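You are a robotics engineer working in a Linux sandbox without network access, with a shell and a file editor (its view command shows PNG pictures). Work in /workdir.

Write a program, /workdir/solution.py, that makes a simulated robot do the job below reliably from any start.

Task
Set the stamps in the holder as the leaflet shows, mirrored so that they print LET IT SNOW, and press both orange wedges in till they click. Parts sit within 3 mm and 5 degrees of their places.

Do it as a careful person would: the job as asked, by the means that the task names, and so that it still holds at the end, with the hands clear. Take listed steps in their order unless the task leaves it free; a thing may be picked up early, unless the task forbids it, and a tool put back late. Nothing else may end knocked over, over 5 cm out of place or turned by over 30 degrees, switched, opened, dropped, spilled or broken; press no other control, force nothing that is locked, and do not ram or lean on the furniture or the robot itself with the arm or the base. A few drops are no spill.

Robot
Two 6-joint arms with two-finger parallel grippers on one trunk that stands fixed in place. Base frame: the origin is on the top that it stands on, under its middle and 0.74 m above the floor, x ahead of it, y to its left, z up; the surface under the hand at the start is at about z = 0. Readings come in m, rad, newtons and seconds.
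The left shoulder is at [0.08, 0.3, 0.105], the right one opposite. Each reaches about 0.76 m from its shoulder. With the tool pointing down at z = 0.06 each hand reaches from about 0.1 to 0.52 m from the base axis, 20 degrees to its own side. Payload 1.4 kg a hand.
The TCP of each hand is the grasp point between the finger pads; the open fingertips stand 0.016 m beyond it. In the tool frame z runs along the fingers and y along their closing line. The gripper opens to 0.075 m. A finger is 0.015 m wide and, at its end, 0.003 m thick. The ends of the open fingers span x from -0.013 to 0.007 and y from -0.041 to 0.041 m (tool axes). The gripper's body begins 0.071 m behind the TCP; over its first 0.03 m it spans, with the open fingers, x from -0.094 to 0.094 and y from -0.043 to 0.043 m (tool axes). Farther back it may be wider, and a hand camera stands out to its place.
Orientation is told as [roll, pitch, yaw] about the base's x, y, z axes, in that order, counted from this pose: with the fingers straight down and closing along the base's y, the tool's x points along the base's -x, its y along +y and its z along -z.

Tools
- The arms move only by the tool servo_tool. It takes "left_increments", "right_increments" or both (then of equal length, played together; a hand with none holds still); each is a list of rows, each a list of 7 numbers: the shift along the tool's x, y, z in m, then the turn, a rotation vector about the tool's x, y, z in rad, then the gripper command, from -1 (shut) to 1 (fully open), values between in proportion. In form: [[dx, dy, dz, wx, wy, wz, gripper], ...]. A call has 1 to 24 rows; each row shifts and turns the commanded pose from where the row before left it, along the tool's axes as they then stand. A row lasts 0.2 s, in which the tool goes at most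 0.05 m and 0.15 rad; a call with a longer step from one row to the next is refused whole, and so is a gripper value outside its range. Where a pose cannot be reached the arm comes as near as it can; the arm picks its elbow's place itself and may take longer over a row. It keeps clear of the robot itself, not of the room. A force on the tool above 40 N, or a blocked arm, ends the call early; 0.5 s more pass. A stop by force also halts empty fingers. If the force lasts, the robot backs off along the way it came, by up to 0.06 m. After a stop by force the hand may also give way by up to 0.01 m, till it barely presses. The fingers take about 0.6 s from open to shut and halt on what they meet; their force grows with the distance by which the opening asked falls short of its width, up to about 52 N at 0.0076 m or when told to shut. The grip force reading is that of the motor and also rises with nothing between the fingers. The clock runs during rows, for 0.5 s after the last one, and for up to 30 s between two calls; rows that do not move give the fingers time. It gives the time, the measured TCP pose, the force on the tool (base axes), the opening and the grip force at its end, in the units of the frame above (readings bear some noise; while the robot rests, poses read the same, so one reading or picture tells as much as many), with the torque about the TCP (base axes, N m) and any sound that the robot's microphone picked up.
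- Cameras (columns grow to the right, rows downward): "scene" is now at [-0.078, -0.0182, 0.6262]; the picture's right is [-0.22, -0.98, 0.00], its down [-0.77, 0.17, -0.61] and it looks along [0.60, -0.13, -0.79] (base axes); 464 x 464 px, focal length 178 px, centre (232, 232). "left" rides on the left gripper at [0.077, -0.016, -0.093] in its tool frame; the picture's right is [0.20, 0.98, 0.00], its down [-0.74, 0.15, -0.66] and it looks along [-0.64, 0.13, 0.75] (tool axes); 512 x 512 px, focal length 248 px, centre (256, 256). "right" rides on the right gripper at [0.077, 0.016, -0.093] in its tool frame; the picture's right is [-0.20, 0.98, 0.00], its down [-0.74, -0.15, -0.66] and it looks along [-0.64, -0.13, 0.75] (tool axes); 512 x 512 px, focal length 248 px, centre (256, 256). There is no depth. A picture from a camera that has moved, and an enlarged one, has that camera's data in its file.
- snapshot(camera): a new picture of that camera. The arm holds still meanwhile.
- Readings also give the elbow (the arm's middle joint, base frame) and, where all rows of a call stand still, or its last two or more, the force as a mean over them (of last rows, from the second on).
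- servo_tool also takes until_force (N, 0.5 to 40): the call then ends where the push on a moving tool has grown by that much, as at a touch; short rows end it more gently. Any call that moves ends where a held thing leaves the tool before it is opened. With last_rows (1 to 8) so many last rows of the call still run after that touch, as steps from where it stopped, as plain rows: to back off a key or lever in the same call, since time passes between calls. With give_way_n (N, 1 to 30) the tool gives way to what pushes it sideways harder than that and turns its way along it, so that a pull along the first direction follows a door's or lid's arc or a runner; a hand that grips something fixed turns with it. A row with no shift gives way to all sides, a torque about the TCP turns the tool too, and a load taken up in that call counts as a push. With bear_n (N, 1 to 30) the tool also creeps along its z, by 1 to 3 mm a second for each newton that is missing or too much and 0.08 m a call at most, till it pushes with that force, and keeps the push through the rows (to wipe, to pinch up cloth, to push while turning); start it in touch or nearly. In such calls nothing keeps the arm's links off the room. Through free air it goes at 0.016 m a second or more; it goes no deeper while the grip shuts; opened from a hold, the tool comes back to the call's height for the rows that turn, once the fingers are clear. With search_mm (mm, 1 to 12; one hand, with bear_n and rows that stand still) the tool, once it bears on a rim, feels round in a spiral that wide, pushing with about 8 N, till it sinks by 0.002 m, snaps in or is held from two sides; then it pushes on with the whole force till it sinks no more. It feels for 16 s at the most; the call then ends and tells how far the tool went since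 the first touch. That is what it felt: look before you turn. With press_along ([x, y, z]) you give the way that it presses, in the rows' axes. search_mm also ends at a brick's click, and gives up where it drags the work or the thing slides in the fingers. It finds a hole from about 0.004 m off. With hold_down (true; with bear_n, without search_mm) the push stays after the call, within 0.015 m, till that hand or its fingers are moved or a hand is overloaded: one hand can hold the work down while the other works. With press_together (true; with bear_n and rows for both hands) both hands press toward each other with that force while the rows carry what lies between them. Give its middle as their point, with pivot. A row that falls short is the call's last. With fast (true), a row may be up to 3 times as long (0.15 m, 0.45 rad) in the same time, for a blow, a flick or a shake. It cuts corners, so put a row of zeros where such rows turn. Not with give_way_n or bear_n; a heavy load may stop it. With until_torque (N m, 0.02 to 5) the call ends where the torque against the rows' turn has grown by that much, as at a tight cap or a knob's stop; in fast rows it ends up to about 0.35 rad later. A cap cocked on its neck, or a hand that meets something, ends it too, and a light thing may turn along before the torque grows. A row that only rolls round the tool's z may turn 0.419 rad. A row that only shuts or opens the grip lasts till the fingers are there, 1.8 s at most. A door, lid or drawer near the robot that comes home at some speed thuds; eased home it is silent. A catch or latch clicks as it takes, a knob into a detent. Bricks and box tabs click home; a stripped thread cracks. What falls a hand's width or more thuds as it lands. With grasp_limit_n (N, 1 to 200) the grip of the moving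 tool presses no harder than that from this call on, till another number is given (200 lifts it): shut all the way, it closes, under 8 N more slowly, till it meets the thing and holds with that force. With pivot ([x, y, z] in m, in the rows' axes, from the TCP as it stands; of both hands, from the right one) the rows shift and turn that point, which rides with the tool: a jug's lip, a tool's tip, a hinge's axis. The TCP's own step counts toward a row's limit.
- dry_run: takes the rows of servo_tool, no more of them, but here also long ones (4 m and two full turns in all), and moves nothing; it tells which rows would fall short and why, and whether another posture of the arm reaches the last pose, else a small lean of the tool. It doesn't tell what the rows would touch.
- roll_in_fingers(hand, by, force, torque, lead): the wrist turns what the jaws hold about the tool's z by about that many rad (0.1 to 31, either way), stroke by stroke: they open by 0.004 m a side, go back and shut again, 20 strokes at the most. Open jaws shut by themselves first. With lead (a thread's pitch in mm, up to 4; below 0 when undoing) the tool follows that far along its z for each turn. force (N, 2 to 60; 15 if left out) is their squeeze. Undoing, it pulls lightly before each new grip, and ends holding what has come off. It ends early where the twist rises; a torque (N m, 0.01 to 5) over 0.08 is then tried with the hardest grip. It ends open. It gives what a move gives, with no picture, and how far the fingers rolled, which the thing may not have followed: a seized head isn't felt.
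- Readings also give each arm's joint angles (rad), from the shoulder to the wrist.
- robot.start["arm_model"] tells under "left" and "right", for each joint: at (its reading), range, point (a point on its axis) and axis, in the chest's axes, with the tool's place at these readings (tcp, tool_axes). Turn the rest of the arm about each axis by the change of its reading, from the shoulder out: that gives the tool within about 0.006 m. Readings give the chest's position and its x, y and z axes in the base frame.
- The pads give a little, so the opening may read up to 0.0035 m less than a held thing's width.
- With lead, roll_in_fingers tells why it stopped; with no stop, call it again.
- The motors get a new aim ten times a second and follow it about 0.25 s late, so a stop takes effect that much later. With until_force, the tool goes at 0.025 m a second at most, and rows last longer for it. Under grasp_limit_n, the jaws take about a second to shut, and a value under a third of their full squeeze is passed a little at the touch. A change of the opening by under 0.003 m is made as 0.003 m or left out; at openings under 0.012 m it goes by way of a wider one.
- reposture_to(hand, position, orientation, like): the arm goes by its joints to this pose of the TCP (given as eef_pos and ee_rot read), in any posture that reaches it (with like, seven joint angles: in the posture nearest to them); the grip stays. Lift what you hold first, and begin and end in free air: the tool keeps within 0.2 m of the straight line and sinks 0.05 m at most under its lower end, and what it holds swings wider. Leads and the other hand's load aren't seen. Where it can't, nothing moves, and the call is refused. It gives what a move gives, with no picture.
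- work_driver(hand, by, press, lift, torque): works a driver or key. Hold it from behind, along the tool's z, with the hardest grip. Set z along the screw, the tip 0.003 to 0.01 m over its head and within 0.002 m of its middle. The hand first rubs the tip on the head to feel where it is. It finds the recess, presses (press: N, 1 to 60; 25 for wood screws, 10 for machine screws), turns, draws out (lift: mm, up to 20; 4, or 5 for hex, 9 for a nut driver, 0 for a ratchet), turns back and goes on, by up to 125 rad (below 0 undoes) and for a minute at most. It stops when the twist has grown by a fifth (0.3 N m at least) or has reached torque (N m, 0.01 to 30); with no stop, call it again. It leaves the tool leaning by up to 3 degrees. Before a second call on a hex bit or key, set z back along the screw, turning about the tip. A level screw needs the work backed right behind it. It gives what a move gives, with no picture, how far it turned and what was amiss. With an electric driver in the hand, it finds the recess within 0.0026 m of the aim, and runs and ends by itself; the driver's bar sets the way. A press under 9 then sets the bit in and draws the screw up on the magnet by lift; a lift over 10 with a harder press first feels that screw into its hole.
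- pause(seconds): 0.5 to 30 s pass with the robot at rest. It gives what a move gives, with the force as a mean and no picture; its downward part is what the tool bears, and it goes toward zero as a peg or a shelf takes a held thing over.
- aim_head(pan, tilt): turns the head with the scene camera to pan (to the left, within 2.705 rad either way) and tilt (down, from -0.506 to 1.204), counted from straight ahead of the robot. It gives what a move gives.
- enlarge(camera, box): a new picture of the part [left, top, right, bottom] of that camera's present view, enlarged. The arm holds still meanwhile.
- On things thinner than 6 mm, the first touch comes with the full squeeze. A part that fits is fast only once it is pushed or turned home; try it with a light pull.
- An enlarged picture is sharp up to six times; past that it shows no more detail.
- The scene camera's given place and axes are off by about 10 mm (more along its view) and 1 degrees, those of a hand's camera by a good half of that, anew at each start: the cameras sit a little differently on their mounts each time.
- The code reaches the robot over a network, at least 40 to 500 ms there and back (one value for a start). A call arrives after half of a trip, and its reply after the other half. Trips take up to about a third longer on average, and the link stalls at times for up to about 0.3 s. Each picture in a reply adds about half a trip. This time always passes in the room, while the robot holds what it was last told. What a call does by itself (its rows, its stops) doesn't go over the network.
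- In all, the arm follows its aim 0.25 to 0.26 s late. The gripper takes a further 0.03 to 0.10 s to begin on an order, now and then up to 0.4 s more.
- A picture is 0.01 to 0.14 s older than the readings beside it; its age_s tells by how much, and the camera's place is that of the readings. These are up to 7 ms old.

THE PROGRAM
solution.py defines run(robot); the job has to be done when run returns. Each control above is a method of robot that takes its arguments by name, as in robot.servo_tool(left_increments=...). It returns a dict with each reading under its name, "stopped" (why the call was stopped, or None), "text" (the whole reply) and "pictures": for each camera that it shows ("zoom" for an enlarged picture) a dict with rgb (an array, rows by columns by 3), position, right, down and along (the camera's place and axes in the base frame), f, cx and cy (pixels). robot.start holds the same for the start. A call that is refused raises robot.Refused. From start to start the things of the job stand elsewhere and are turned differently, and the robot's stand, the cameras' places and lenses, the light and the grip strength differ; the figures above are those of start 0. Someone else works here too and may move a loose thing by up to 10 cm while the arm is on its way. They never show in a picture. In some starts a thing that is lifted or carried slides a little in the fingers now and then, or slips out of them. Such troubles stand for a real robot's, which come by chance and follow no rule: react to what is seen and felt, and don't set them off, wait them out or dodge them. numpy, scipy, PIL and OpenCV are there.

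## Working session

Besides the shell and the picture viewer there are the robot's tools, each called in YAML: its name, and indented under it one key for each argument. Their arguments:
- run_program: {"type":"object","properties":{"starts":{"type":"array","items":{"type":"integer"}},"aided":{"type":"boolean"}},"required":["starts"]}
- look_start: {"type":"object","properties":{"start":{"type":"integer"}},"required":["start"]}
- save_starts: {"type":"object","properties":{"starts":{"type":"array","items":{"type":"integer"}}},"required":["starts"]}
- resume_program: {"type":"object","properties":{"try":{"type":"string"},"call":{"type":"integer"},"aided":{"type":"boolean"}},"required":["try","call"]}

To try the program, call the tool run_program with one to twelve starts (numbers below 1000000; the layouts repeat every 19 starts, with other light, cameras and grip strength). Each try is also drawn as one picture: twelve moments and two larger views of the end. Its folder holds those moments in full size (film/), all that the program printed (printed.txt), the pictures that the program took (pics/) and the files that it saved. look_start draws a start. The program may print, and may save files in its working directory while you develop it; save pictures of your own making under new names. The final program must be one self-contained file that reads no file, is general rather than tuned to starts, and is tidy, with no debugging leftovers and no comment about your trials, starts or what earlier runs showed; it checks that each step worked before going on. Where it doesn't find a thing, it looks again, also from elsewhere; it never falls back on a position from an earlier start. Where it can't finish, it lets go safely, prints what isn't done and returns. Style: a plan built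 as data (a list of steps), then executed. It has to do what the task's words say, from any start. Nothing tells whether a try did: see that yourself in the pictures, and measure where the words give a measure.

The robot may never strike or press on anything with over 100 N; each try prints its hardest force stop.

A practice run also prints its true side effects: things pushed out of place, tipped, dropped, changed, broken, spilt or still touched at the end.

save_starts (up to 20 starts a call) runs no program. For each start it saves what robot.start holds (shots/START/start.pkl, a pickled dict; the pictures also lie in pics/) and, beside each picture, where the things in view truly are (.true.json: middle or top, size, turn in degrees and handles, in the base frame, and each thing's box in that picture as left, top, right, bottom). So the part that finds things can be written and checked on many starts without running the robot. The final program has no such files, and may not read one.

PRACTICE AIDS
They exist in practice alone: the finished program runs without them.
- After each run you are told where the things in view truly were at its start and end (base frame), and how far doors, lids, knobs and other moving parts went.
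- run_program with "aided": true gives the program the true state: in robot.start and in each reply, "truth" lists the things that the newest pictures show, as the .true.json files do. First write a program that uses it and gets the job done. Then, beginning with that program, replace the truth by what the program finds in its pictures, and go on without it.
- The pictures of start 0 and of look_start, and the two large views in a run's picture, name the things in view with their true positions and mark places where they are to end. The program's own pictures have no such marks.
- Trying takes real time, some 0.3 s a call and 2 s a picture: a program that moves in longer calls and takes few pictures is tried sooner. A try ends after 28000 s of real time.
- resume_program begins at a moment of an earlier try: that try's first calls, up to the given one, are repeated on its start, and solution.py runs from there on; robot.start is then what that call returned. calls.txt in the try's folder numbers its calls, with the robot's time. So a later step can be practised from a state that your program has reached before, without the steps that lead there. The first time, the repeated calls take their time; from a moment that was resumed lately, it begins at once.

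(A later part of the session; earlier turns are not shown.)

```bash
cd /workdir; cat src/c_plan.py
```

```text
# ---------------------------------------------------------------------------- what stands where

class Terrain:
    """A map of how high things stand on the table."""

    CELL, CORNER, SHAPE = 2 * MM, np.array([-0.45, -1.0]), (680, 1000)
    FRAME = shift(*(CORNER + CELL * (np.array(SHAPE) - 1) / 2), 0)

    def __init__(self, heights=0.0):
        self.heights = np.zeros(self.SHAPE, np.float32) + np.float32(heights)

    def add(self, points, height=None):
        """Stand a block on the outline of these points."""
        cells = (points[:, :2] - self.CORNER) / self.CELL
        outline = cv2.convexHull(np.int32(cells[:, ::-1] * 16))
        inside = cv2.fillConvexPoly(np.zeros(self.SHAPE, np.uint8), outline, 1, shift=4) > 0
        self.heights[inside] = np.maximum(self.heights[inside], points[:, Z].max() if height is None else height)

    def widened(self, by, floor=0.0):
        return Terrain(np.maximum(cv2.dilate(self.heights, disc(round(by / self.CELL))), floor))

    def under(self, points):
        cells = np.clip(np.rint((points[..., :2] - self.CORNER) / self.CELL), 0, np.array(self.SHAPE) - 1).astype(int)
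        return self.heights[cells[..., 0], cells[..., 1]]

    def clearance(self, poses, points):
        points = carry(poses, points)
        return (points[..., Z] - self.under(points)).min(-1)


class Table:
    """All that is known of the things on the table."""

    def __init__(self, arms):
        self.arms = arms
        self.ground, self.fixed = Terrain(), Terrain(SHIRT_TOP)
        self.board = self.holder = None
        self.parts, self.leads, self.dead_ends, self.bans = [], [], [], []

    def lay_out(self, view):
        """Map the board, the leaflet that leans behind it, the shirt and the robot's feet."""
        def patch(mask, height):
            plan = np.uint8(view.flatten(mask, shift(0, 0, height) @ Terrain.FRAME, Terrain.SHAPE, Terrain.CELL) > 0.5)
            plan = cv2.morphologyEx(cv2.morphologyEx(plan, cv2.MORPH_OPEN, disc(3)), cv2.MORPH_CLOSE, disc(8))
            outlines = cv2.findContours(plan, cv2.RETR_EXTERNAL, cv2.CHAIN_APPROX_SIMPLE)[0]
            return [outline[:, 0, ::-1] * Terrain.CELL + Terrain.CORNER for outline in outlines
                    if cv2.contourArea(outline) * Terrain.CELL ** 2 > 0.003]

        greens = [outline for outline in patch(view.green, BOARD_TOP)
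                  if norm(outline - at(self.holder)[:2]).min() < 0.3]
        if not greens:
            raise Trouble("the board is not in sight")
        self.board = cv2.boxPoints(cv2.minAreaRect(np.float32(np.vstack(greens))))
        self.ground = Terrain()
        self.ground.add(self.board, BOARD_TOP)
        xs = Terrain.CORNER[X] + Terrain.CELL * np.arange(Terrain.SHAPE[0])
        leaflet = np.minimum((xs - self.board[:, X].max() - 8 * MM) * LEAFLET_SLOPE, LEAFLET_TOP)
        self.fixed = Terrain(np.maximum(self.ground.heights, leaflet[:, None]))
        shirt = patch(view.teal, 0)
        for height in np.arange(0.01, SHIRT_TOP + MM, 0.02):
            covered = view.flatten(view.teal, shift(0, 0, height - 0.01) @ Terrain.FRAME, Terrain.SHAPE, Terrain.CELL)
            for outline in shirt:
                heap = Terrain()
                heap.add(outline, height + 0.01)
                self.fixed.heights = np.maximum(self.fixed.heights, heap.heights * (cv2.blur(covered, (9, 9)) > 0.3))
        self.fixed.add(0.052 * ROUND, 0.03)
        self.fixed.add(0.03 * ROUND, 0.7)
        for arm in self.arms:
            self.fixed.add(arm.base + rectangle(0.036, 0.1)[:, :2], 0.012)
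            self.fixed.add(arm.base + 0.042 * ROUND, 0.15)

    def terrain(self, arm=None, without=None):
        """The obstacles for an arm while the other one is at home."""
        terrain = Terrain(self.fixed.heights)
        if self.holder is not None:
            terrain.add(carry(self.holder, rectangle(*HOLDER_HALF)))
        for part in self.parts:
            if part is not without:
                terrain.add(carry(part.pose, part.solid.envelope))
        for lead in self.leads:
            terrain.add(lead + STAMP_SOLID.corners * 1.4)
        for other in self.arms:
            if arm is not None and other is not arm:
                terrain.add(other.base + 0.08 * ROUND, 0.6)
        return terrain

    def support(self, point):
        """The height of the table, board or holder under a point."""
        on_holder = (abs(carry(np.linalg.inv(self.holder), point[None])[0, :2]) < HOLDER_HALF).all()
        return HOLDER_TOP if on_holder else float(self.ground.under(point))

    def region(self):
        """The least and the greatest x and y at which a part may lie."""
        low, high = self.board.min(0), self.board.max(0)
        return np.array([-0.06, low[Y] - 0.2]), high + [6 * MM, 0.2]

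    def loose(self):
        return [part for part in self.parts if part.seat is None]

    def free_spots(self, part):
        """Places on the board where a part can be put down and gripped again."""
        terrain = self.terrain(without=part).widened(34 * MM)
        low, high = self.board.min(0) + 30 * MM, self.board.max(0) - 30 * MM
        spots = grid(np.arange(low[X], high[X], 0.035), np.arange(low[Y], high[Y], 0.035), [BOARD_TOP])
        return spots[abs(terrain.under(spots) - BOARD_TOP) < MM]


# ---------------------------------------------------------------------------- grips and routes

OPENING, HOVER, SKYLINE = 34 * MM, 40 * MM, 0.04
GRIP = DOWN @ shift(3 * MM, 0, -16 * MM)
CLOSING_AXES = np.array([turn(Z, a * DEG) for a in (90, -90, 0, 180)] + [turn(X, a * DEG) for a in (90, -90)])
GRASPS = (CLOSING_AXES[:, None] @ turn(Y, np.arange(72) * 5 * DEG) @ GRIP).reshape(-1, 4, 4)
ON_THE_FACE = np.repeat([0, 0, 0, 0, 1, 1], 72)
YAWS, TILTS = np.arange(12) * 30 * DEG, np.arange(-60, 51, 5) * DEG
APPROACHES = (turn(Z, YAWS)[:, None] @ turn(Y, TILTS) @ GRIP).reshape(-1, 4, 4)
RESTS = spun(FACES, len(YAWS))


def nearest_grasp(tools):
    """The index in GRASPS for tool poses in the part's frame."""
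    return (tools[..., :3, :3].reshape(*tools.shape[:-2], 9) @ GRASPS[:, :3, :3].reshape(-1, 9).T).argmax(-1)


# For each way of resting on a free spot: the approaches that meet two faces squarely, and their grasps.
REST_APPROACHES = np.array([[(yaw + side) % len(YAWS) * len(TILTS) + tilt
                             for side in range(0, len(YAWS), 3) for tilt in range(len(TILTS))]
                            for yaw in range(len(YAWS)) for _ in FACES])
REST_GRASPS = nearest_grasp(np.linalg.inv(RESTS)[:, None] @ APPROACHES[REST_APPROACHES])


def hovering(tool, height=HOVER):
    """The tool drawn back upward, square to its closing line."""
    closing = tool[..., :3, Y]
    return shift(height * unit([0, 0, 1] - closing * closing[..., Z:])) @ tool


class Reach:
    """Tells how well an arm can take up poses among the things on the table."""

    def __init__(self, table, arm, without=None, opening=OPENING):
        self.arm = arm
        self.bans = [tool for banned, tool in table.bans if banned is arm]
        self.tips, self.bulk = arm.shape(opening)
        self.terrain = table.terrain(arm, without)
        self.snug, self.roomy = self.terrain.widened(4 * MM), self.terrain.widened(6 * MM)

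    def cost(self, tools, hover=HOVER):
        """From 0 for an easy pose up to infinity for one that cannot be had."""
        shape, tools = tools.shape[:-2], tools.reshape(-1, 4, 4)
        slack = np.minimum(*(self.arm.slack(self.arm.joints_for(t)) for t in (tools, hovering(tools, hover))))
        possible = (slack > 0.03) & (tools[:, Z, Z] < -0.6) & (abs(tools[:, Z, Y]) < 0.55)
        costs, tools = np.full(len(tools), np.inf), tools[possible]
        tips, bulk = self.terrain.clearance(tools, self.tips), self.roomy.clearance(tools, self.bulk)
        costs[possible] = (np.where((tips > 0) & (bulk > 3 * MM), 0, np.inf) + 0.6 * (1 - tools[:, Z, Z] ** 2)
                           + 1.2 * (self.snug.clearance(tools, self.tips) < 0) + np.clip(1 - bulk / (14 * MM), 0, 1)
                           + 6 * np.maximum(0.15 - slack[possible], 0))
        for ban in self.bans if len(tools) else ():
            distance, angle = apart(ban, tools)
            costs[possible] += 2.0 * ((distance < 20 * MM) & (angle < 20 * DEG))
        return costs.reshape(shape)


class Route:
    """The cheapest chain of grips that gets a part to its seat, by way of free spots where needed."""

    def __init__(self, table, part, seat):
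        self.part = part
        self.goals = table.holder @ seat @ HALF_TURNS[:1 + (part.name in REVERSIBLE)]
        self.reach = {arm: Reach(table, arm, part) for arm in table.arms}
        self.spots = table.free_spots(part)
        self.awkward = ON_THE_FACE * (0.3 if part.name == WEDGE else 2.0)
        lowest = part.solid.rest_height(FACES).min()
        tools = shift(self.spots + [0, 0, lowest])[:, None] @ APPROACHES
        detour = 0.5 * (norm(self.spots - at(part.pose)) + norm(self.spots - at(self.goals[0])))
        picks, self.puts, self.put_tilts, self.holding = {}, {}, {}, {}
        for arm, reach in self.reach.items():
            picks[arm] = reach.cost(tools)
            askew = abs(TILTS[:, None] - TILTS) / (10 * DEG)
            options = picks[arm].reshape(-1, len(YAWS), 1, len(TILTS)) + np.where(askew < 1.6, 0.5 * askew ** 2, np.inf)
            self.puts[arm] = options.min(-1).reshape(picks[arm].shape) + detour[:, None]
            self.put_tilts[arm] = options.argmin(-1).reshape(picks[arm].shape)
            self.holding[arm] = self.setting_costs(arm, GRASPS).min(0)
        upside_down = np.where(RESTS[:, Z, Z] < -0.5, 2, 0)
        for _ in range(4):
            self.resting = 1 + upside_down + np.minimum.reduce(
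                [(picks[arm][:, REST_APPROACHES] + (self.holding[arm] + self.awkward)[REST_GRASPS]).min(-1)
                 for arm in picks])
            for arm in picks:
                np.minimum.at(self.holding[arm], REST_GRASPS, self.putting_costs(arm).min(0, initial=np.inf))

    def setting_costs(self, arm, grasps):
        """The cost of setting the part straight into its seat with each grasp, either way round."""
        tools = self.goals[:, None] @ grasps
        fitting = (abs(grasps[:, X, Y]) > 0.95) & (grasps[:, Z, Z] < -np.cos(28 * DEG))
        costs = np.full(tools.shape[:2], np.inf)
        costs[:, fitting] = self.reach[arm].cost(tools[:, fitting], 30 * MM) + 3 * (1 - grasps[fitting, Z, Z] ** 2)
        return costs

    def putting_costs(self, arm):
        return self.puts[arm][:, REST_APPROACHES] + self.resting[:, :, None]

    def forgo(self, spot):
        for puts in self.puts.values():
            puts[norm(self.spots - spot) < 60 * MM] += 10

    def first_grip(self):
        """The cost, arm and tool pose of the best grip on the part as it lies."""
        tools = self.part.pose @ GRASPS
        options = []
        for arm, reach in self.reach.items():
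            costs = reach.cost(tools) + self.holding[arm] + self.awkward
            options.append((costs.min(), arm, tools[costs.argmin()]))
        return min(options, key=lambda option: option[0])

    def goal(self, arm, grasp):
        """The part's pose in its seat if it is best set there with this grasp, else None."""
        costs = self.setting_costs(arm, grasp[None])[:, 0]
        if costs.min() < self.stopover(arm, grasp)[0] + 1:
            return self.goals[costs.argmin()]
        return None

    def stopover(self, arm, grasp):
        """The cost of the best free spot for the part in this grasp, the spot and the tool's turn there."""
        costs = np.where(REST_GRASPS == nearest_grasp(grasp), self.putting_costs(arm), np.inf)
        if not np.isfinite(costs).any():
            return np.inf, None, None
        spot, rest, link = np.unravel_index(costs.argmin(), costs.shape)
        approach = REST_APPROACHES[rest, link]
        approach += self.put_tilts[arm][spot, approach] - approach % len(TILTS)
        return costs.min(), self.spots[spot], APPROACHES[approach]


def lookouts(table, arm, point, distances, margin, rolls=(0,)):
    """Joint readings from which the hand camera sees a point well, and the camera's poses there."""
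    yaw, tilt, roll, distance = grid(np.arange(24) * 15 * DEG, np.arange(-40, 21, 10) * DEG, rolls, distances).T
    aim = carry(arm.eye(), distance[:, None] * unit(np.array([0, -0.33, 1])))
    tools = shift(point) @ turn(Z, yaw) @ turn(Y, tilt) @ turn(X, roll) @ DOWN @ shift(-aim)
    joints = arm.joints_for(tools)
    possible = arm.slack(joints) > 0.08
    joints, tools = joints[possible], tools[possible]
    skyline = table.terrain(arm).widened(margin, SKYLINE)
    clear = skyline.clearance(tools, np.vstack(arm.shape(OPENING))) > margin
    sights = point + np.linspace(0.15, 1, 25)[:, None, None] * (at(tools @ arm.eye()) - point)
    clear &= (sights[..., Z] > table.fixed.widened(14 * MM).under(sights)).all(0)
    return joints[clear], tools[clear] @ arm.eye()


def path_over(terrain, arm, points, start, end, margin):
    """Joint waypoints from start to end, with the shoulder raised so that the points clear the terrain."""
    line = np.linspace(start, end, int(abs(end - start).max() / 0.06) + 3)
    raised = np.outer(np.arange(30) * -0.03, [0, 1, 0, 0, 0, 0])
    clearance = terrain.clearance(arm.tool(line[:, None] + raised), points)
    need = (clearance >= np.minimum(margin, clearance.max(1, keepdims=True))).argmax(1)
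    need = np.maximum.reduce([need, np.r_[need[1:], 0], np.r_[0, need[:-1]]])
    need = np.minimum(np.maximum.accumulate(need), np.maximum.accumulate(need[::-1])[::-1])
    return np.vstack([line + raised[need], end])
```

```bash
cd /workdir; cat src/d_work.py
```

```text
# ---------------------------------------------------------------------------- moving and looking

class Mishap(Exception):
    """A move did not go as planned; the step may be tried again."""


class Stop(Mishap):
    """The robot ended a move early."""


class Body:
    """The robot's arms and cameras, in true poses."""

    FULLY_OPEN = 75 * MM

    def __init__(self, robot):
        self.robot, start = robot, robot.start
        self.arms = [Arm(side, start) for side in ("right", "left")]
        self.table = Table(self.arms)
        self.joints = {arm: arm.inverse(reported_tool(start, arm.side)) for arm in self.arms}
        self.aim = dict(self.joints)
        self.opening = {arm: self.FULLY_OPEN for arm in self.arms}
        self.lenses, self.gains = dict(start["pictures"]), {}
        self.scene_error = np.eye(4)
        self.readings, self.clicks = start, 0
        self.held, self.grasp, self.active = None, None, None

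    def tool(self, arm):
        return arm.tool(self.joints[arm])

    def width(self, arm):
        return self.readings[arm.side + "_gripper_width"]

    def lose(self, part):
        """Forget a part, but not to look where it was."""
        self.table.parts.remove(part)
        self.table.leads.append(np.r_[at(part.pose)[:2], self.table.support(at(part.pose)) + STAMP_SIDE / 2])

    def play(self, arm, rows, **options):
        grip = 2 * self.opening[arm] / self.FULLY_OPEN - 1
        for first in range(0, len(rows), 24):
            increments = [[*map(float, row), grip] for row in rows[first:first + 24]]
            try:
                reply = self.robot.servo_tool(**{arm.side + "_increments": increments}, **options)
            except self.robot.Refused as refusal:
                self.aim[arm] = self.joints[arm]
                raise Mishap(f"a move was refused: {refusal}") from None
            self.readings = reply
            self.joints[arm] = arm.inverse(reported_tool(reply, arm.side))
            self.clicks += bool(re.search("heard:.*(snap|click)", reply["text"]))
            dbg("  play", arm.side, len(increments), "t", reply["t"], at(self.tool(arm)) * 1e3, "F", reply[arm.side + "_wrist_force"], "w", self.width(arm), reply["stopped"] or "", [l for l in reply["text"].split("\n") if l[:5] not in ("left_", "right", "chest", "head ", "left ") and l[:2] != "t:" or "reach" in l] or "")
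            dropped = self.held and self.width(arm) < 8 * MM
            if dropped or reply["stopped"] or "out of reach" in reply["text"]:
                self.aim[arm] = self.joints[arm]
                if dropped:
                    self.held.put(self.tool(arm) @ np.linalg.inv(self.grasp))
                    self.lose(self.held)
                    self.held = None
                    raise Mishap("the part slipped out")
                raise Stop(reply["stopped"]) if reply["stopped"] else Mishap("a pose was out of reach")

    def follow(self, arm, waypoints, pace=0.04, **options):
        """Drive through joint waypoints in as few rows as the pace allows; a repeated one is a halt."""
        rows, here = [], self.aim[arm]
        for leg in np.split(waypoints, np.flatnonzero((np.diff(waypoints, axis=0) == 0).all(1)) + 1):
            leg = np.vstack([here, leg])
            distance, angle = apart(arm.forward(leg[:-1]), arm.forward(leg[1:]))
            effort = np.maximum.reduce([distance / pace, angle / 0.13, abs(np.diff(leg, axis=0)).max(1) / 0.2])
            run = np.r_[0, np.cumsum(effort + 1e-9)]
            where = np.linspace(0, run[-1], int(run[-1]) + 2)
            poses = arm.forward(vectors(*(np.interp(where, run, joint) for joint in leg.T)))
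            rows += [*step_between(poses[:-1], poses[1:]), np.zeros(6)]
            here = leg[-1]
        self.aim[arm] = here
        self.play(arm, rows, **options)

    def settle(self, arm, share=0.25):
        """In free air, let part of what the arm trails its command count toward the next move."""
        self.aim[arm] = self.aim[arm] + share * (self.joints[arm] - self.aim[arm])

    def straight(self, arm, start, end):
        """Joint waypoints along a straight line, ending with a halt."""
        joints = arm.joints_for(start @ twist(np.r_[np.linspace(0, 1, 7)[1:], 1][:, None] * step_between(start, end)))
        if (arm.slack(joints) < -0.03).any():
            raise Mishap("a pose is out of reach")
        return joints

    def move(self, arm, *tools, pace=0.012, **options):
        """Go straight from pose to pose."""
        poses = [arm.tool(self.aim[arm]), *tools]
        self.follow(arm, np.vstack([self.straight(arm, a, b) for a, b in zip(poses, tools)])[:-1], pace, **options)
        dbg("  off", step_between(tools[-1], self.tool(arm)) / np.repeat([MM, DEG], 3))

    def feel(self, arm, tool, force, pace=2 * MM):
        """Go slowly toward a pose; true if something was met on the way."""
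        try:
            self.move(arm, tool, pace=pace, until_force=force)
        except Stop:
            return True
        return False

    def travel(self, arm, joints, margin=12 * MM):
        """Go over everything on the table to these joint readings, once the other arm is at home."""
        if self.active not in (None, arm):
            self.go_home(self.active)
        self.active = arm
        points = np.vstack(arm.shape(max(self.opening[arm], OPENING)))
        if self.held:
            points = np.vstack([points, carry(np.linalg.inv(self.grasp), self.held.solid.envelope)])
        skyline = self.table.terrain(arm, self.held).widened(margin + 2 * MM, SKYLINE)
        self.follow(arm, path_over(skyline, arm, points, self.aim[arm], joints, margin))
        self.settle(arm)
        if apart(arm.forward(self.joints[arm]), arm.forward(joints))[0] > 20 * MM:
            raise Mishap("the arm fell short")

    def go_home(self, arm):
        self.active = None
        self.travel(arm, arm.home, 30 * MM)
        self.active = None

    def set_fingers(self, arm, opening):
        self.opening[arm] = opening
        self.play(arm, np.zeros((1, 6)))

    def look(self, arm=None, around=None):
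        """A picture from a hand's camera or else the scene's, enlarged round some points if they are given."""
        camera = arm.side if arm else "scene"
        if around is None:
            picture = self.lenses[camera] = self.robot.snapshot(camera=camera)["pictures"][camera]
        else:
            lens = self.lenses[camera]
            size = len(lens["rgb"])
            place = self.tool(arm) @ arm.eye() if arm else reported_camera(lens) @ self.scene_error
            local = carry(np.linalg.inv(place), around)
            pixels = size / 2 + lens["f"] * local[:, :2] / np.maximum(local[:, 2:], 0.02)
            side = int(np.clip(np.ptp(pixels, axis=0).max(), size / 6, size - 2))
            left, top = (int(v) for v in np.clip((pixels.min(0) + pixels.max(0) - side) / 2, 0, size - side))
            picture = self.robot.enlarge(camera=camera, box=[left, top, left + side, top + side])["pictures"]["zoom"]
        if self.gains.get(camera) is None:
            self.gains[camera] = white_balance([picture])
        gains = self.gains[camera]
        return View(picture, self.tool(arm) @ arm.eye() if arm else reported_camera(picture) @ self.scene_error,
                    np.ones(3, np.float32) if gains is None else gains)


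class Finder(Body):
    """Finds the holder and the parts, and calibrates the arms."""

    def clear_the_view(self):
        for arm in self.arms:
            self.go_home(arm)

    def holder_from_above(self):
        """The holder's pose and the close picture that shows it; the head looks round for it if need be."""
        for pan in (None, 0.0, -0.5, 0.5):
            if pan is not None:
                self.robot.aim_head(pan=pan, tilt=0.95)
            rough = self.look().find_holder()
            if rough is not None:
                view = self.look(around=carry(rough, 1.4 * rectangle(*HOLDER_HALF)))
                holder = view.find_holder()
                if holder is not None:
                    arrows = carry(holder @ HALF_TURNS, grid([38.5, 40.5], [-2, 0, 2], [0]) * MM)
                    return holder @ HALF_TURNS[view.sample(view.red_ink, arrows).sum(1).argmax()], view
        raise Trouble("the holder is not in sight")

    def find_holder(self):
        holder, view = self.holder_from_above()
        self.calibration = Calibration(self.arms, moved_to(holder, view.point_at(view.pixels(at(holder)), HOLDER_TOP)))
        self.table.holder = self.calibration.holder()
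        self.align_scene(holder, view)

    def align_scene(self, holder, view):
        """Correct the scene camera's pose so that it sees the holder where it is, and map the table."""
        self.scene_error = self.scene_error @ np.linalg.inv(view.place) @ self.table.holder @ np.linalg.inv(holder) @ view.place
        dbg("scene error", step_between(np.eye(4), self.scene_error) / np.repeat([MM, DEG], 3))
        self.table.lay_out(self.look())

    def calibrate(self, side):
        """Look at the holder from postures that differ as much as can be."""
        arm = next(arm for arm in self.arms if arm.side == side)
        holder = self.table.holder
        joints, cameras = lookouts(self.table, arm, at(holder), [0.22, 0.29, 0.36], 40 * MM, np.array([-20, 0, 20]) * DEG)
        corners = carry(np.linalg.inv(cameras), carry(holder, rectangle(*HOLDER_HALF)))
        slopes = corners[..., :2] / corners[..., 2:]
        framed = (abs(slopes) < 0.88).all((1, 2)) & (slopes[..., Y] < 0.12).all(1)
        steep = unit(at(cameras) - at(holder))[:, Z] > 0.55
        joints = joints[framed & steep]
        if not len(joints):
            raise Trouble(f"the {side} camera cannot get the holder in view")
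        novelty = 9 - norm(joints - np.median(joints, 0))
        good = 0
        for _ in range(10):
            chosen = joints[novelty.argmax()]
            novelty = np.minimum(novelty, norm((joints - chosen) * [1, 1, 1, 1, 1, 0.5]))
            try:
                self.travel(arm, chosen, 35 * MM)
            except Mishap:
                continue
            good += self.sight_holder(arm, self.look(arm, carry(self.table.holder, rectangle(*np.add(HOLDER_HALF, 0.035)))))
            if good == 6:
                break
        if good < 3:
            raise Trouble(f"the {side} arm could not be calibrated")
        dbg("errors", arm.errors / np.r_[[DEG] * 10, [MM] * 3, [DEG] * 3], at(self.table.holder) * 1e3)
        self.opening[arm] = OPENING
        self.go_home(arm)

    def sight_holder(self, arm, view):
        """Take a view of the whole holder into the calibration."""
        holder = view.find_holder()
        if holder is None:
            return False
        holder = np.linalg.inv(view.place) @ nearest(holder @ HALF_TURNS, self.table.holder)
        keep("sight", arm.side, self.joints[arm], holder)
        taken = self.calibration.saw_holder(arm, self.joints[arm], holder)
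        if not taken and apart(view.place @ holder, self.table.holder)[0] > 12 * MM:
            self.calibration.loosen_holder(0.1, 0.5)
            taken = self.calibration.saw_holder(arm, self.joints[arm], holder)
        self.move_holder(self.calibration.holder())
        return taken

    def sense_holder(self, arm):
        """The holder's pose as the hand camera sees it from close by; it is sought anew if it has been moved."""
        holder, share = self.look(arm).fit_holder(self.table.holder)
        keep("sense", arm.side, arm.errors, self.joints[arm], holder)
        dbg("  holder", share, step_between(self.table.holder, holder) / np.repeat([MM, DEG], 3))
        if share < 0.3:
            self.recover()
            looks = []
            for _ in range(4):
                view = self.visit(at(self.table.holder), [0.29, 0.36], looks, radius=None, arms=[arm])
                if view is not None and self.sight_holder(arm, view):
                    break
            raise Mishap("the holder is not where it was")
        return holder

    def move_holder(self, holder):
        for part in self.table.parts:
            if part.seat is not None:
                part.put(holder @ np.linalg.inv(self.table.holder) @ part.pose)
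        self.table.holder = holder

    def survey(self):
        """Find and read all the parts."""
        self.align_scene(*self.holder_from_above())
        self.search(lambda: len(self.table.parts) >= sum(len(row) + 1 for row in ROWS))
        dbg("parts", [(part.name, (at(part.pose) * 1e3).round().tolist(), round(float(part.pose[Z, Z]), 2)) for part in self.table.parts])

    def search(self, done):
        """Look from above, then with the hands all over the table, till what is wanted has been found."""
        self.glance()
        self.follow_leads()
        if done():
            return
        if self.active:
            self.go_home(self.active)
            self.glance()
            self.follow_leads()
        low, high = self.table.region()
        spots = grid(np.arange(0.1, high[X], 0.18), np.arange(low[Y] + 0.1, high[Y], 0.18), [0.02])
        hidden_first = np.argsort(np.min([norm(spots[:, :2] - arm.base - [0.08, 0.08 * arm.outward]) for arm in self.arms], 0)
                                  + 0.5 * (spots[:, Y] > 0))
        for spot in spots[hidden_first]:
            if done():
                return
            view = self.visit(spot, [0.28, 0.36], [], radius=None)
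            if view:
                self.notice(view)
                self.follow_leads()

    def glance(self):
        """Note from above whatever looks like a part and is not known."""
        low, high = self.table.region()
        middle = (low[Y] + high[Y]) / 2
        for ys in ((low[Y] + 0.05, middle + 0.03), (middle - 0.03, high[Y] - 0.05)):
            self.notice(self.look(around=grid([0.05, high[X]], ys, [0.02])))

    def unexplained(self, view, parts):
        """The patches in a view that look like parts on the table, other than these."""
        low, high = self.table.region()
        pixels = grid(np.arange(view.size[1]), np.arange(view.size[0]))[:, ::-1] + 0.5
        points = view.point_at(pixels, 0.034)[:, :2]
        mask = view.parts & ((points > low) & (points < high)).all(1).reshape(view.parts.shape)
        mask &= 1 - view.cover(carry(self.table.holder @ shift(41 * MM, 0, 0), rectangle(7 * MM, 10 * MM)))
        for part in parts:
            if view.within(view.pixels(at(part.pose)), -100):
                mask &= 1 - view.cover(carry(part.pose, part.solid.envelope * 1.25))
        return mask

    def notice(self, view):
        table = self.table
        mask = self.unexplained(view, table.parts)
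        for point in view.blobs(cv2.morphologyEx(mask, cv2.MORPH_OPEN, disc(2))):
            known = [*table.leads, *table.dead_ends]
            if point[X] < table.board[:, X].max() + 8 * MM and all(norm(point - other) > 18 * MM for other in known):
                table.leads.append(point)
        dbg("leads", len(table.leads))

    def follow_leads(self):
        table = self.table
        while table.leads:
            lead = min(table.leads, key=lambda point: point[Y])
            looks, count = [], len(table.parts)
            for _ in range(3):
                view = self.visit(lead, [0.17, 0.22, 0.3], looks)
                if view is None:
                    break
                self.examine(view)
                if any(norm(at(part.pose) - lead) < 25 * MM for part in table.parts) or view.sample(view.parts, lead + 0.5 * STAMP_SOLID.corners).mean() < 0.1:
                    break
            if len(table.parts) <= count:
                table.dead_ends.append(lead)
            table.leads = [other for other in table.leads if other is not lead]

    def visit(self, point, distances, looks, faces=None, radius=65 * MM, arms=None):
        """Take a picture of a point with a hand, from a new direction or one that shows certain faces."""
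        options = []
        for arm in arms or self.arms:
            joints, cameras = lookouts(self.table, arm, point, distances, 18 * MM)
            away = unit(at(cameras) - point)
            costs = (3 * abs(away[:, Z] - 0.82) + 4 * norm(at(cameras) - point) + 0.5 * (arm is not self.active)
                     + 0.15 * abs(joints - self.joints[arm]).max(1, initial=0))
            for look in looks:
                costs += 4 * np.maximum(away @ look - 0.6, 0)
            if faces is not None:
                costs -= 3 * np.clip(away @ faces.T, 0, 0.7).sum(1)
            options += [(cost, arm, q, look) for cost, q, look in zip(costs, joints, away)]
        if not options:
            return None
        _, arm, joints, look = min(options, key=lambda option: option[0])
        looks.append(look)
        if not self.held:
            self.opening[arm] = OPENING
        try:
            self.travel(arm, joints)
        except Mishap:
            self.recover()
            return None
        return self.look(arm, cloud(point, radius) if radius else None)

    def examine(self, view):
        """Bring the list of loose parts up to date with a close picture; returns the parts that it shows."""
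        table = self.table
        mask = self.unexplained(view, [part for part in table.parts if part.seat is not None])
        rest, seen = mask.copy(), []
        for _ in range(6):
            _, thickness, _, pixel = cv2.minMaxLoc(cv2.distanceTransform(np.pad(rest, 1), cv2.DIST_L2, 3)[1:-1, 1:-1])
            point = view.point_at(np.array(pixel, float), 20 * MM)
            if thickness < 6 * MM * view.scale(point):
                break
            solid, pose, score = view.find_part(rest, point, table.support, table.loose())
            rest &= 1 - cv2.circle(0 * rest, pixel, int(thickness), 1, -1)
            dbg(" part?", "wedge" if solid is WEDGE_SOLID else "stamp", score, None if pose is None else at(pose) * 1e3)
            if score < 0.75 or not view.within(view.pixels(carry(pose, solid.corners)), 3).all():
                continue
            rest &= 1 - view.cover(carry(pose, solid.envelope * 1.1))
            mask &= 1 - view.cover(carry(pose, solid.envelope * 1.1))
            near = [part for part in table.loose() if part.solid is solid and norm(at(part.pose) - at(pose)) < 16 * MM]
            part = near[0] if near else Part(solid, pose)
            dbg("  moved", step_between(part.body, nearest(pose @ CUBE_TURNS, part.body)) / np.repeat([MM, DEG], 3) if near else "new")
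            part.saw(view, pose)
            dbg("  is", part.name, np.sort(part.match.ravel())[:-4:-1], "up", part.pose[Z, :3], "yaw", np.arctan2(part.pose[Y, X], part.pose[X, X]) / DEG - 90)
            table.parts += [] if near else [part]
            seen.append(part)
        for part in table.loose():
            points = carry(part.pose, 0.5 * part.solid.corners)
            if (part not in seen and view.within(view.pixels(points), 3).all()
                    and view.sample(mask | view.dark, points).mean() < 0.3):
                dbg("  gone", part.name)
                table.parts.remove(part)
        table.leads = [lead for lead in table.leads if all(norm(at(part.pose) - lead) > 12 * MM for part in seen)]
        return seen

    def recover(self):
        """Rise clear of whatever the hand has met."""
        arm = self.active
        if arm and self.tool(arm)[Z, 3] < 0.08:
            if not self.held:
                self.opening[arm] = OPENING
            try:
                self.move(arm, hovering(self.tool(arm), 30 * MM))
            except Mishap:
                self.follow(arm, self.joints[arm][None] - [0, 0.12, 0, 0, 0, 0])
```

```bash
cd /workdir; cat src/e_task.py; cat mk.py devhead.py
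```

```text
# ---------------------------------------------------------------------------- the job

def seat_of(row, place):
    """The pose, in the holder's frame, of the part at a place in a row, counted from the right."""
    y = -SLOT_HALF[Y] + (place + 0.5) * STAMP_SIDE
    if place < len(ROWS[row]):
        return shift(SLOT_X[row], y, STAMP_SIDE / 2 - SLOT_DEPTH)
    return shift(SLOT_X[row], (y - STAMP_SIDE / 2 + SLOT_HALF[Y]) / 2, WEDGE_SOLID.top - SLOT_DEPTH)


class Worker(Finder):
    """Carries the parts to their seats."""

    GAP, POISE = 5 * MM, SLOT_DEPTH + 3 * MM
    TOLERANCE = np.array([0.8 * MM, 2 * MM, 3 * MM, 3 * DEG, 1.5 * DEG, 1 * DEG])

    def set_part(self, name, row, place):
        seat, part = seat_of(row, place), None
        self.clicks = 0
        for _ in range(20):
            try:
                if not self.held:
                    part = self.choose(name, part)
                    self.pick_up(Route(self.table, part, seat))
                if self.deliver(name, seat):
                    return
            except Mishap as mishap:
                dbg("MISHAP", mishap)
                self.recover()
        raise Trouble(f"{name} could not be set")

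    def choose(self, name, last):
        """The part to take next: the one in work, else one with the right face, else one that is unread."""
        def candidates(wanted):
            return [part for part in self.table.loose() if part.name == wanted]

        self.follow_leads()
        if last in candidates(name):
            return last
        for _ in range(3):
            for part in candidates(None):
                while not candidates(name) and part in candidates(None) and len(part.looks) < 2:
                    faces = (part.body @ FACES)[part.sight < 0.4, :3, Z]
                    view = self.visit(at(part.pose), [0.17, 0.22, 0.3], part.looks, faces)
                    if view is None:
                        break
                    self.examine(view)
            found = candidates(name) or (name != WEDGE and candidates(None))
            if found:
                return min(found, key=lambda part: norm(at(part.pose) - at(self.table.holder)))
            self.table.dead_ends = []
            self.search(lambda: candidates(name) or (name != WEDGE and candidates(None)))
        raise Trouble(f"{name} was not found")

    def pick_up(self, route):
        part = route.part
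        cost, arm, tool = route.first_grip()
        dbg("PICK", part.name, arm.side, cost, at(tool) * 1e3, "tilt", np.arcsin(tool[Z, X]) / DEG)
        if not np.isfinite(cost):
            raise Trouble(f"{part.name or 'a stamp'} cannot be gripped where it lies")
        try:
            self.opening[arm] = OPENING
            self.travel(arm, arm.joints_for(hovering(tool)))
            self.grip(arm, part, self.aim_grip(arm, part, tool))
        except Mishap:
            self.table.bans.append((arm, tool))
            raise
        self.route, part.looks = route, []
        self.move(arm, hovering(self.tool(arm)))
        self.check_grasp(arm, 2 * MM)

    def aim_grip(self, arm, part, tool):
        """Look at the part from just above it and fit the tool's pose to what is seen."""
        expected, name = part.pose, part.name
        if part not in self.examine(self.look(arm, cloud(at(expected), 55 * MM))):
            if part in self.table.parts:
                self.lose(part)
            raise Mishap("the part is not where it was")
        tool = part.pose @ np.linalg.inv(expected) @ tool
        reach = Reach(self.table, arm, part)
        tool = shift(0, 0, np.clip(4 * MM - reach.terrain.clearance(tool, reach.tips), 0, 3 * MM)) @ tool
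        if part.name != name or apart(part.pose, expected)[1] > 12 * DEG or np.isinf(reach.cost(tool)):
            raise Mishap("the part needs another grip")
        return tool

    def grip(self, arm, part, tool):
        self.move(arm, hovering(tool, 26 * MM))
        self.settle(arm)
        if self.feel(arm, tool, 10, 4 * MM) and apart(self.tool(arm), tool)[0] > 5 * MM:
            raise Mishap("the fingers met something")
        self.set_fingers(arm, 0)
        grasp = np.linalg.inv(part.pose) @ tool
        if not -4.5 * MM < self.width(arm) - np.ptp(part.solid.envelope @ grasp[:3, Y]) < 2 * MM:
            self.set_fingers(arm, OPENING)
            raise Mishap("the grip missed")
        x, _, z, _, pitch, _ = step_between(tool, self.tool(arm))
        self.held, self.grasp = part, grasp @ shift(x, 0, z) @ turn(Y, pitch)

    def check_grasp(self, arm, sideways=0.3 * MM):
        """Measure how the part lies between the fingers, in case it has slid."""
        part, tool = self.held, self.tool(arm)
        expected = tool @ np.linalg.inv(self.grasp)
        view = self.look(arm, cloud(at(expected), 33 * MM))
        keep("grasp", part.name, arm.errors, self.grasp, view.place, tool)
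        best = (expected, 0.55)
        for sunk, pitch in grid([0, 4 * MM, 8 * MM], [0, -12 * DEG, 12 * DEG]):
            start = moved_to(tool @ turn(Y, pitch) @ np.linalg.inv(self.grasp), at(expected) - [0, 0, sunk])
            pose, shares = view.fit(part.solid, start, [2.5 * MM, sideways, 2.5 * MM, 0.3 * DEG, 4 * DEG, 0.3 * DEG],
                                    np.array([3, 2, 1.5, 1, 1]) * MM, tool)
            score = shares[0] + 0.5 * shares[1]
            if score > best[1] + 0.1:
                best = (pose, score)
            if best[1] > 0.9:
                break
        dbg("  grasp", best[1], step_between(tool, moved_to(tool, at(best[0])))[:3] / MM, at(np.linalg.inv(self.grasp)) / MM, step_between(moved_to(tool, 0), moved_to(best[0] @ self.grasp, 0))[3:] / DEG)
        self.grasp = np.linalg.inv(best[0]) @ tool
        part.put(best[0])

    def deliver(self, name, seat):
        """Take the held part to its seat if this grip allows, else to a free spot; true once it is seated."""
        arm = self.active
        goal = self.route.goal(arm, self.grasp) if self.held.name == name else None
        if goal is None:
            self.put_down(arm)
        else:
            self.insert(arm, np.linalg.inv(self.table.holder) @ goal)
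        return goal is not None

    def put_down(self, arm):
        cost, spot, tool = self.route.stopover(arm, self.grasp)
        dbg("PUT", cost, spot, None if tool is None else np.arcsin(tool[Z, X]) / DEG)
        if spot is None:
            raise Trouble("there is no free spot to put a part down")

        def landing(height):
            pose = tool @ np.linalg.inv(self.grasp)
            return moved_to(pose, spot + [0, 0, self.held.solid.rest_height(pose) + height]) @ self.grasp

        try:
            self.travel(arm, arm.joints_for(landing(HOVER)))
            self.check_grasp(arm)
            if self.feel(arm, landing(9 * MM), 9, 4 * MM):
                self.table.leads.append(spot + [0, 0, STAMP_SIDE / 2])
                raise Mishap("the spot is taken")
        except Mishap:
            self.route.forgo(spot)
            raise
        self.feel(arm, landing(-5 * MM), 6, 1.5 * MM)
        dbg("  landed", step_between(landing(0), self.tool(arm)) / np.repeat([MM, DEG], 3))
        self.let_go(arm)

    def let_go(self, arm):
        self.held.put(level(self.tool(arm) @ np.linalg.inv(self.grasp)))
        self.held = None
        self.set_fingers(arm, OPENING)
        self.move(arm, hovering(self.tool(arm), 32 * MM))

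    def insert(self, arm, seat):
        """Lower the held part into the slot, slide it up to its neighbour and let go."""
        part = self.held
        gap, push = (0, 0) if part.name == WEDGE else (self.GAP, -3 * MM)

        def tool_at(x, y, z):
            return holder @ shift(x, y, z) @ seat @ self.grasp

        def miss(x, y, z):
            return step_between(holder @ shift(at(seat) + [x, y, z]),
                                self.tool(arm) @ np.linalg.inv(self.grasp) @ moved_to(seat, 0).T)

        holder = self.table.holder
        self.travel(arm, arm.joints_for(tool_at(0, gap, 38 * MM)))
        holder = self.sense_holder(arm)
        self.check_grasp(arm)
        self.move(arm, tool_at(0, gap, 32 * MM))
        if self.feel(arm, tool_at(0, gap, self.POISE + 1 * MM), 12, 4 * MM):
            raise Mishap("something is in the way over the slot")
        for sideways in np.array([0, 0, 1.5, -1.5, 3, -3]) * MM:
            for _ in range(4):
                self.settle(arm, 0.4)
                holder = self.sense_holder(arm)
                dbg("  aim", miss(sideways, gap, self.POISE) / np.repeat([MM, DEG], 3))
                if (abs(miss(sideways, gap, self.POISE)) < self.TOLERANCE).all():
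                    break
                self.move(arm, tool_at(sideways, gap, self.POISE), pace=4 * MM)
            met = self.feel(arm, tool_at(sideways, gap, 3 * MM), 15, 1.5 * MM)
            dbg("  IN", met, miss(0, gap, 0) / np.repeat([MM, DEG], 3))
            if miss(0, gap, 0)[Z] < 7 * MM:
                break
            self.move(arm, tool_at(sideways, gap, self.POISE + 2 * MM), pace=4 * MM)
            self.check_grasp(arm)
        else:
            raise Mishap("the part does not enter the slot")
        self.move(arm, tool_at(0, push, 2.5 * MM), pace=2 * MM)
        self.feel(arm, tool_at(0, push, -4 * MM), 7, 1.5 * MM)
        dbg("  floor", miss(0, 0, 0) / np.repeat([MM, DEG], 3))
        self.let_go(arm)
        holder = self.sense_holder(arm)
        view = self.look(arm, cloud(at(holder @ seat), 40 * MM))
        keep("seated", part.name, holder, seat, view.place)
        if not view.shows_seated(part.name, holder @ seat):
            raise Mishap("the part does not sit right")
        part.put(self.table.holder @ seat)
        part.seat = seat

    def press_wedge(self, row):
        """Press on a row's wedge with the shut fingers till it clicks."""
        crown = seat_of(row, len(ROWS[row])) @ shift(0, 0, WEDGE_SOLID.top)
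        grips = spun(turn(Y, np.array([0, -10, 10, -20, 20]) * DEG), 4) @ GRIP
        for _ in range(4):
            top = self.table.holder @ crown
            wedge = min(self.table.parts, key=lambda part: norm(at(part.pose) - at(top)))
            costs = np.array([Reach(self.table, arm, wedge, 0).cost(shift(0, 0, 3 * MM) @ top @ grips)
                              + 0.5 * (arm is not self.active) for arm in self.arms])
            which, best = np.unravel_index(costs.argmin(), costs.shape)
            arm, grip = self.arms[which], crown @ grips[best]
            dbg("PRESS", arm.side, costs.min(), self.clicks)
            try:
                self.press(arm, grip)
            except Mishap as mishap:
                dbg("MISHAP", mishap)
                self.recover()
            if self.clicks:
                return
            self.table.bans.append((arm, self.table.holder @ grip))
        raise Trouble("the wedge does not click")

    def press(self, arm, grip):
        self.opening[arm] = 0
        self.travel(arm, arm.joints_for(shift(0, 0, 25 * MM) @ self.table.holder @ grip))
        tool = self.sense_holder(arm) @ grip
        self.move(arm, shift(0, 0, 12 * MM) @ tool)
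        self.settle(arm)
        self.feel(arm, shift(0, 0, -3 * MM) @ tool, 6)
        tool = arm.tool(self.aim[arm])
        for depth in np.arange(2, 22, 2.5) * MM:
            self.move(arm, shift(0, 0, -depth) @ tool, pace=1.5 * MM)
            dbg("  depth", depth * 1e3, self.readings[arm.side + "_wrist_force"], self.clicks)
            if self.clicks or self.readings[arm.side + "_wrist_force"][Z] > 32:
                break
        self.move(arm, hovering(tool, 30 * MM))

    def check_rows(self):
        """Look at the finished holder and make sure that every part sits in its place."""
        looks, wrong = [], None
        for _ in range(3):
            view = self.visit(at(self.table.holder), [0.22, 0.26, 0.3], looks, radius=115 * MM)
            if view is not None:
                holder, _ = view.fit_holder(self.table.holder)
                wrong = [part for part in (self.table.parts if wrong is None else wrong)
                         if part.seat is not None and not view.shows_seated(part.name, holder @ part.seat)]
                if not wrong:
                    return
        raise Trouble("not seen in place: " + ", ".join(part.name for part in wrong or self.table.parts))

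    def withdraw(self):
        """Put down what is held and take the hands away."""
        for _ in range(4):
            try:
                if self.held:
                    self.put_down(self.active)
                if self.active:
                    self.go_home(self.active)
                return
            except (Mishap, Trouble):
                self.recover()
        raise Trouble("the hands could not be withdrawn")


def make_plan():
    """The job as a list of steps: what each achieves, the Worker's method and its arguments."""
    plan = [("clear the view", Worker.clear_the_view, ()),
            ("find the holder", Worker.find_holder, ()),
            ("calibrate the right arm", Worker.calibrate, ("right",)),
            ("calibrate the left arm", Worker.calibrate, ("left",)),
            ("find the parts", Worker.survey, ())]
    for row, names in enumerate(ROWS):
        for place, name in enumerate([*names, WEDGE]):
            plan.append((f"set {name} in row {row + 1}", Worker.set_part, (name, row, place)))
        plan.append((f"press the wedge of row {row + 1} home", Worker.press_wedge, (row,)))
    return plan + [("check both rows", Worker.check_rows, ()), ("withdraw the hands", Worker.withdraw, ())]


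def run(robot):
    worker, plan = Worker(robot), make_plan()
    for done, (_, action, arguments) in enumerate(plan):
        dbg("=====", plan[done][0])
        try:
            action(worker, *arguments)
        except (Trouble, Mishap) as trouble:
            print(f"Stopped: {trouble}. Not done: " + "; ".join(step[0] for step in plan[done:]))
            with contextlib.suppress(Trouble, Mishap):
                worker.withdraw()
            return
    print("Done: both rows are set and both wedges have clicked.")
import sys,glob,re
src=''.join(open(f).read() for f in sorted(glob.glob('/workdir/src/[a-e]_*.py')))
if len(sys.argv)>1 and sys.argv[1]=='final':
    src=''.join(l for l in src.splitlines(True) if not l.strip().startswith(('dbg(','keep(')))
else:
    for extra in sys.argv[1:]: src+='\n\n'+open(extra).read()
    src+='\n\n'+open('/workdir/devhead.py').read()
open('/workdir/solution.py','w').write(src)
import pickle as _pk, time as _tm
_notes = open("notes.txt", "w") if __name__ != "prog" else None
_calls = []
def dbg(*a):
    def f(v):
        if isinstance(v, (float, np.floating)): return "%.3f" % v
        if isinstance(v, np.ndarray): return np.array2string(v, precision=2, suppress_small=True, max_line_width=200)
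        return str(v)
    print("[%d]" % len(_calls), *map(f, a), file=_notes, flush=True)
_kept = []
def keep(*a): _kept.append((len(_calls),) + a)
class _Logged:
    def __init__(s, r): s.r, s.start, s.Refused = r, r.start, r.Refused
    def __getattr__(s, name):
        def call(**k):
            try: out = getattr(s.r, name)(**k)
            except s.Refused as e:
                _calls.append((name, k, {"refused": str(e)})); dbg("REFUSED", e); raise
            _calls.append((name, k, out if "pictures" not in out else {**out, "pictures": {c: {**p, "rgb": cv2.imencode(".png", p["rgb"])[1]} for c, p in out["pictures"].items()}}))
            return out
        return call
_run = run
def run(robot):
    t = _tm.process_time()
    try: _run(_Logged(robot))
    finally:
        dbg("cpu", _tm.process_time() - t)
        _pk.dump((robot.start, _calls), open("log.pkl", "wb"))
        _pk.dump(_kept, open("kept.pkl", "wb"))
```

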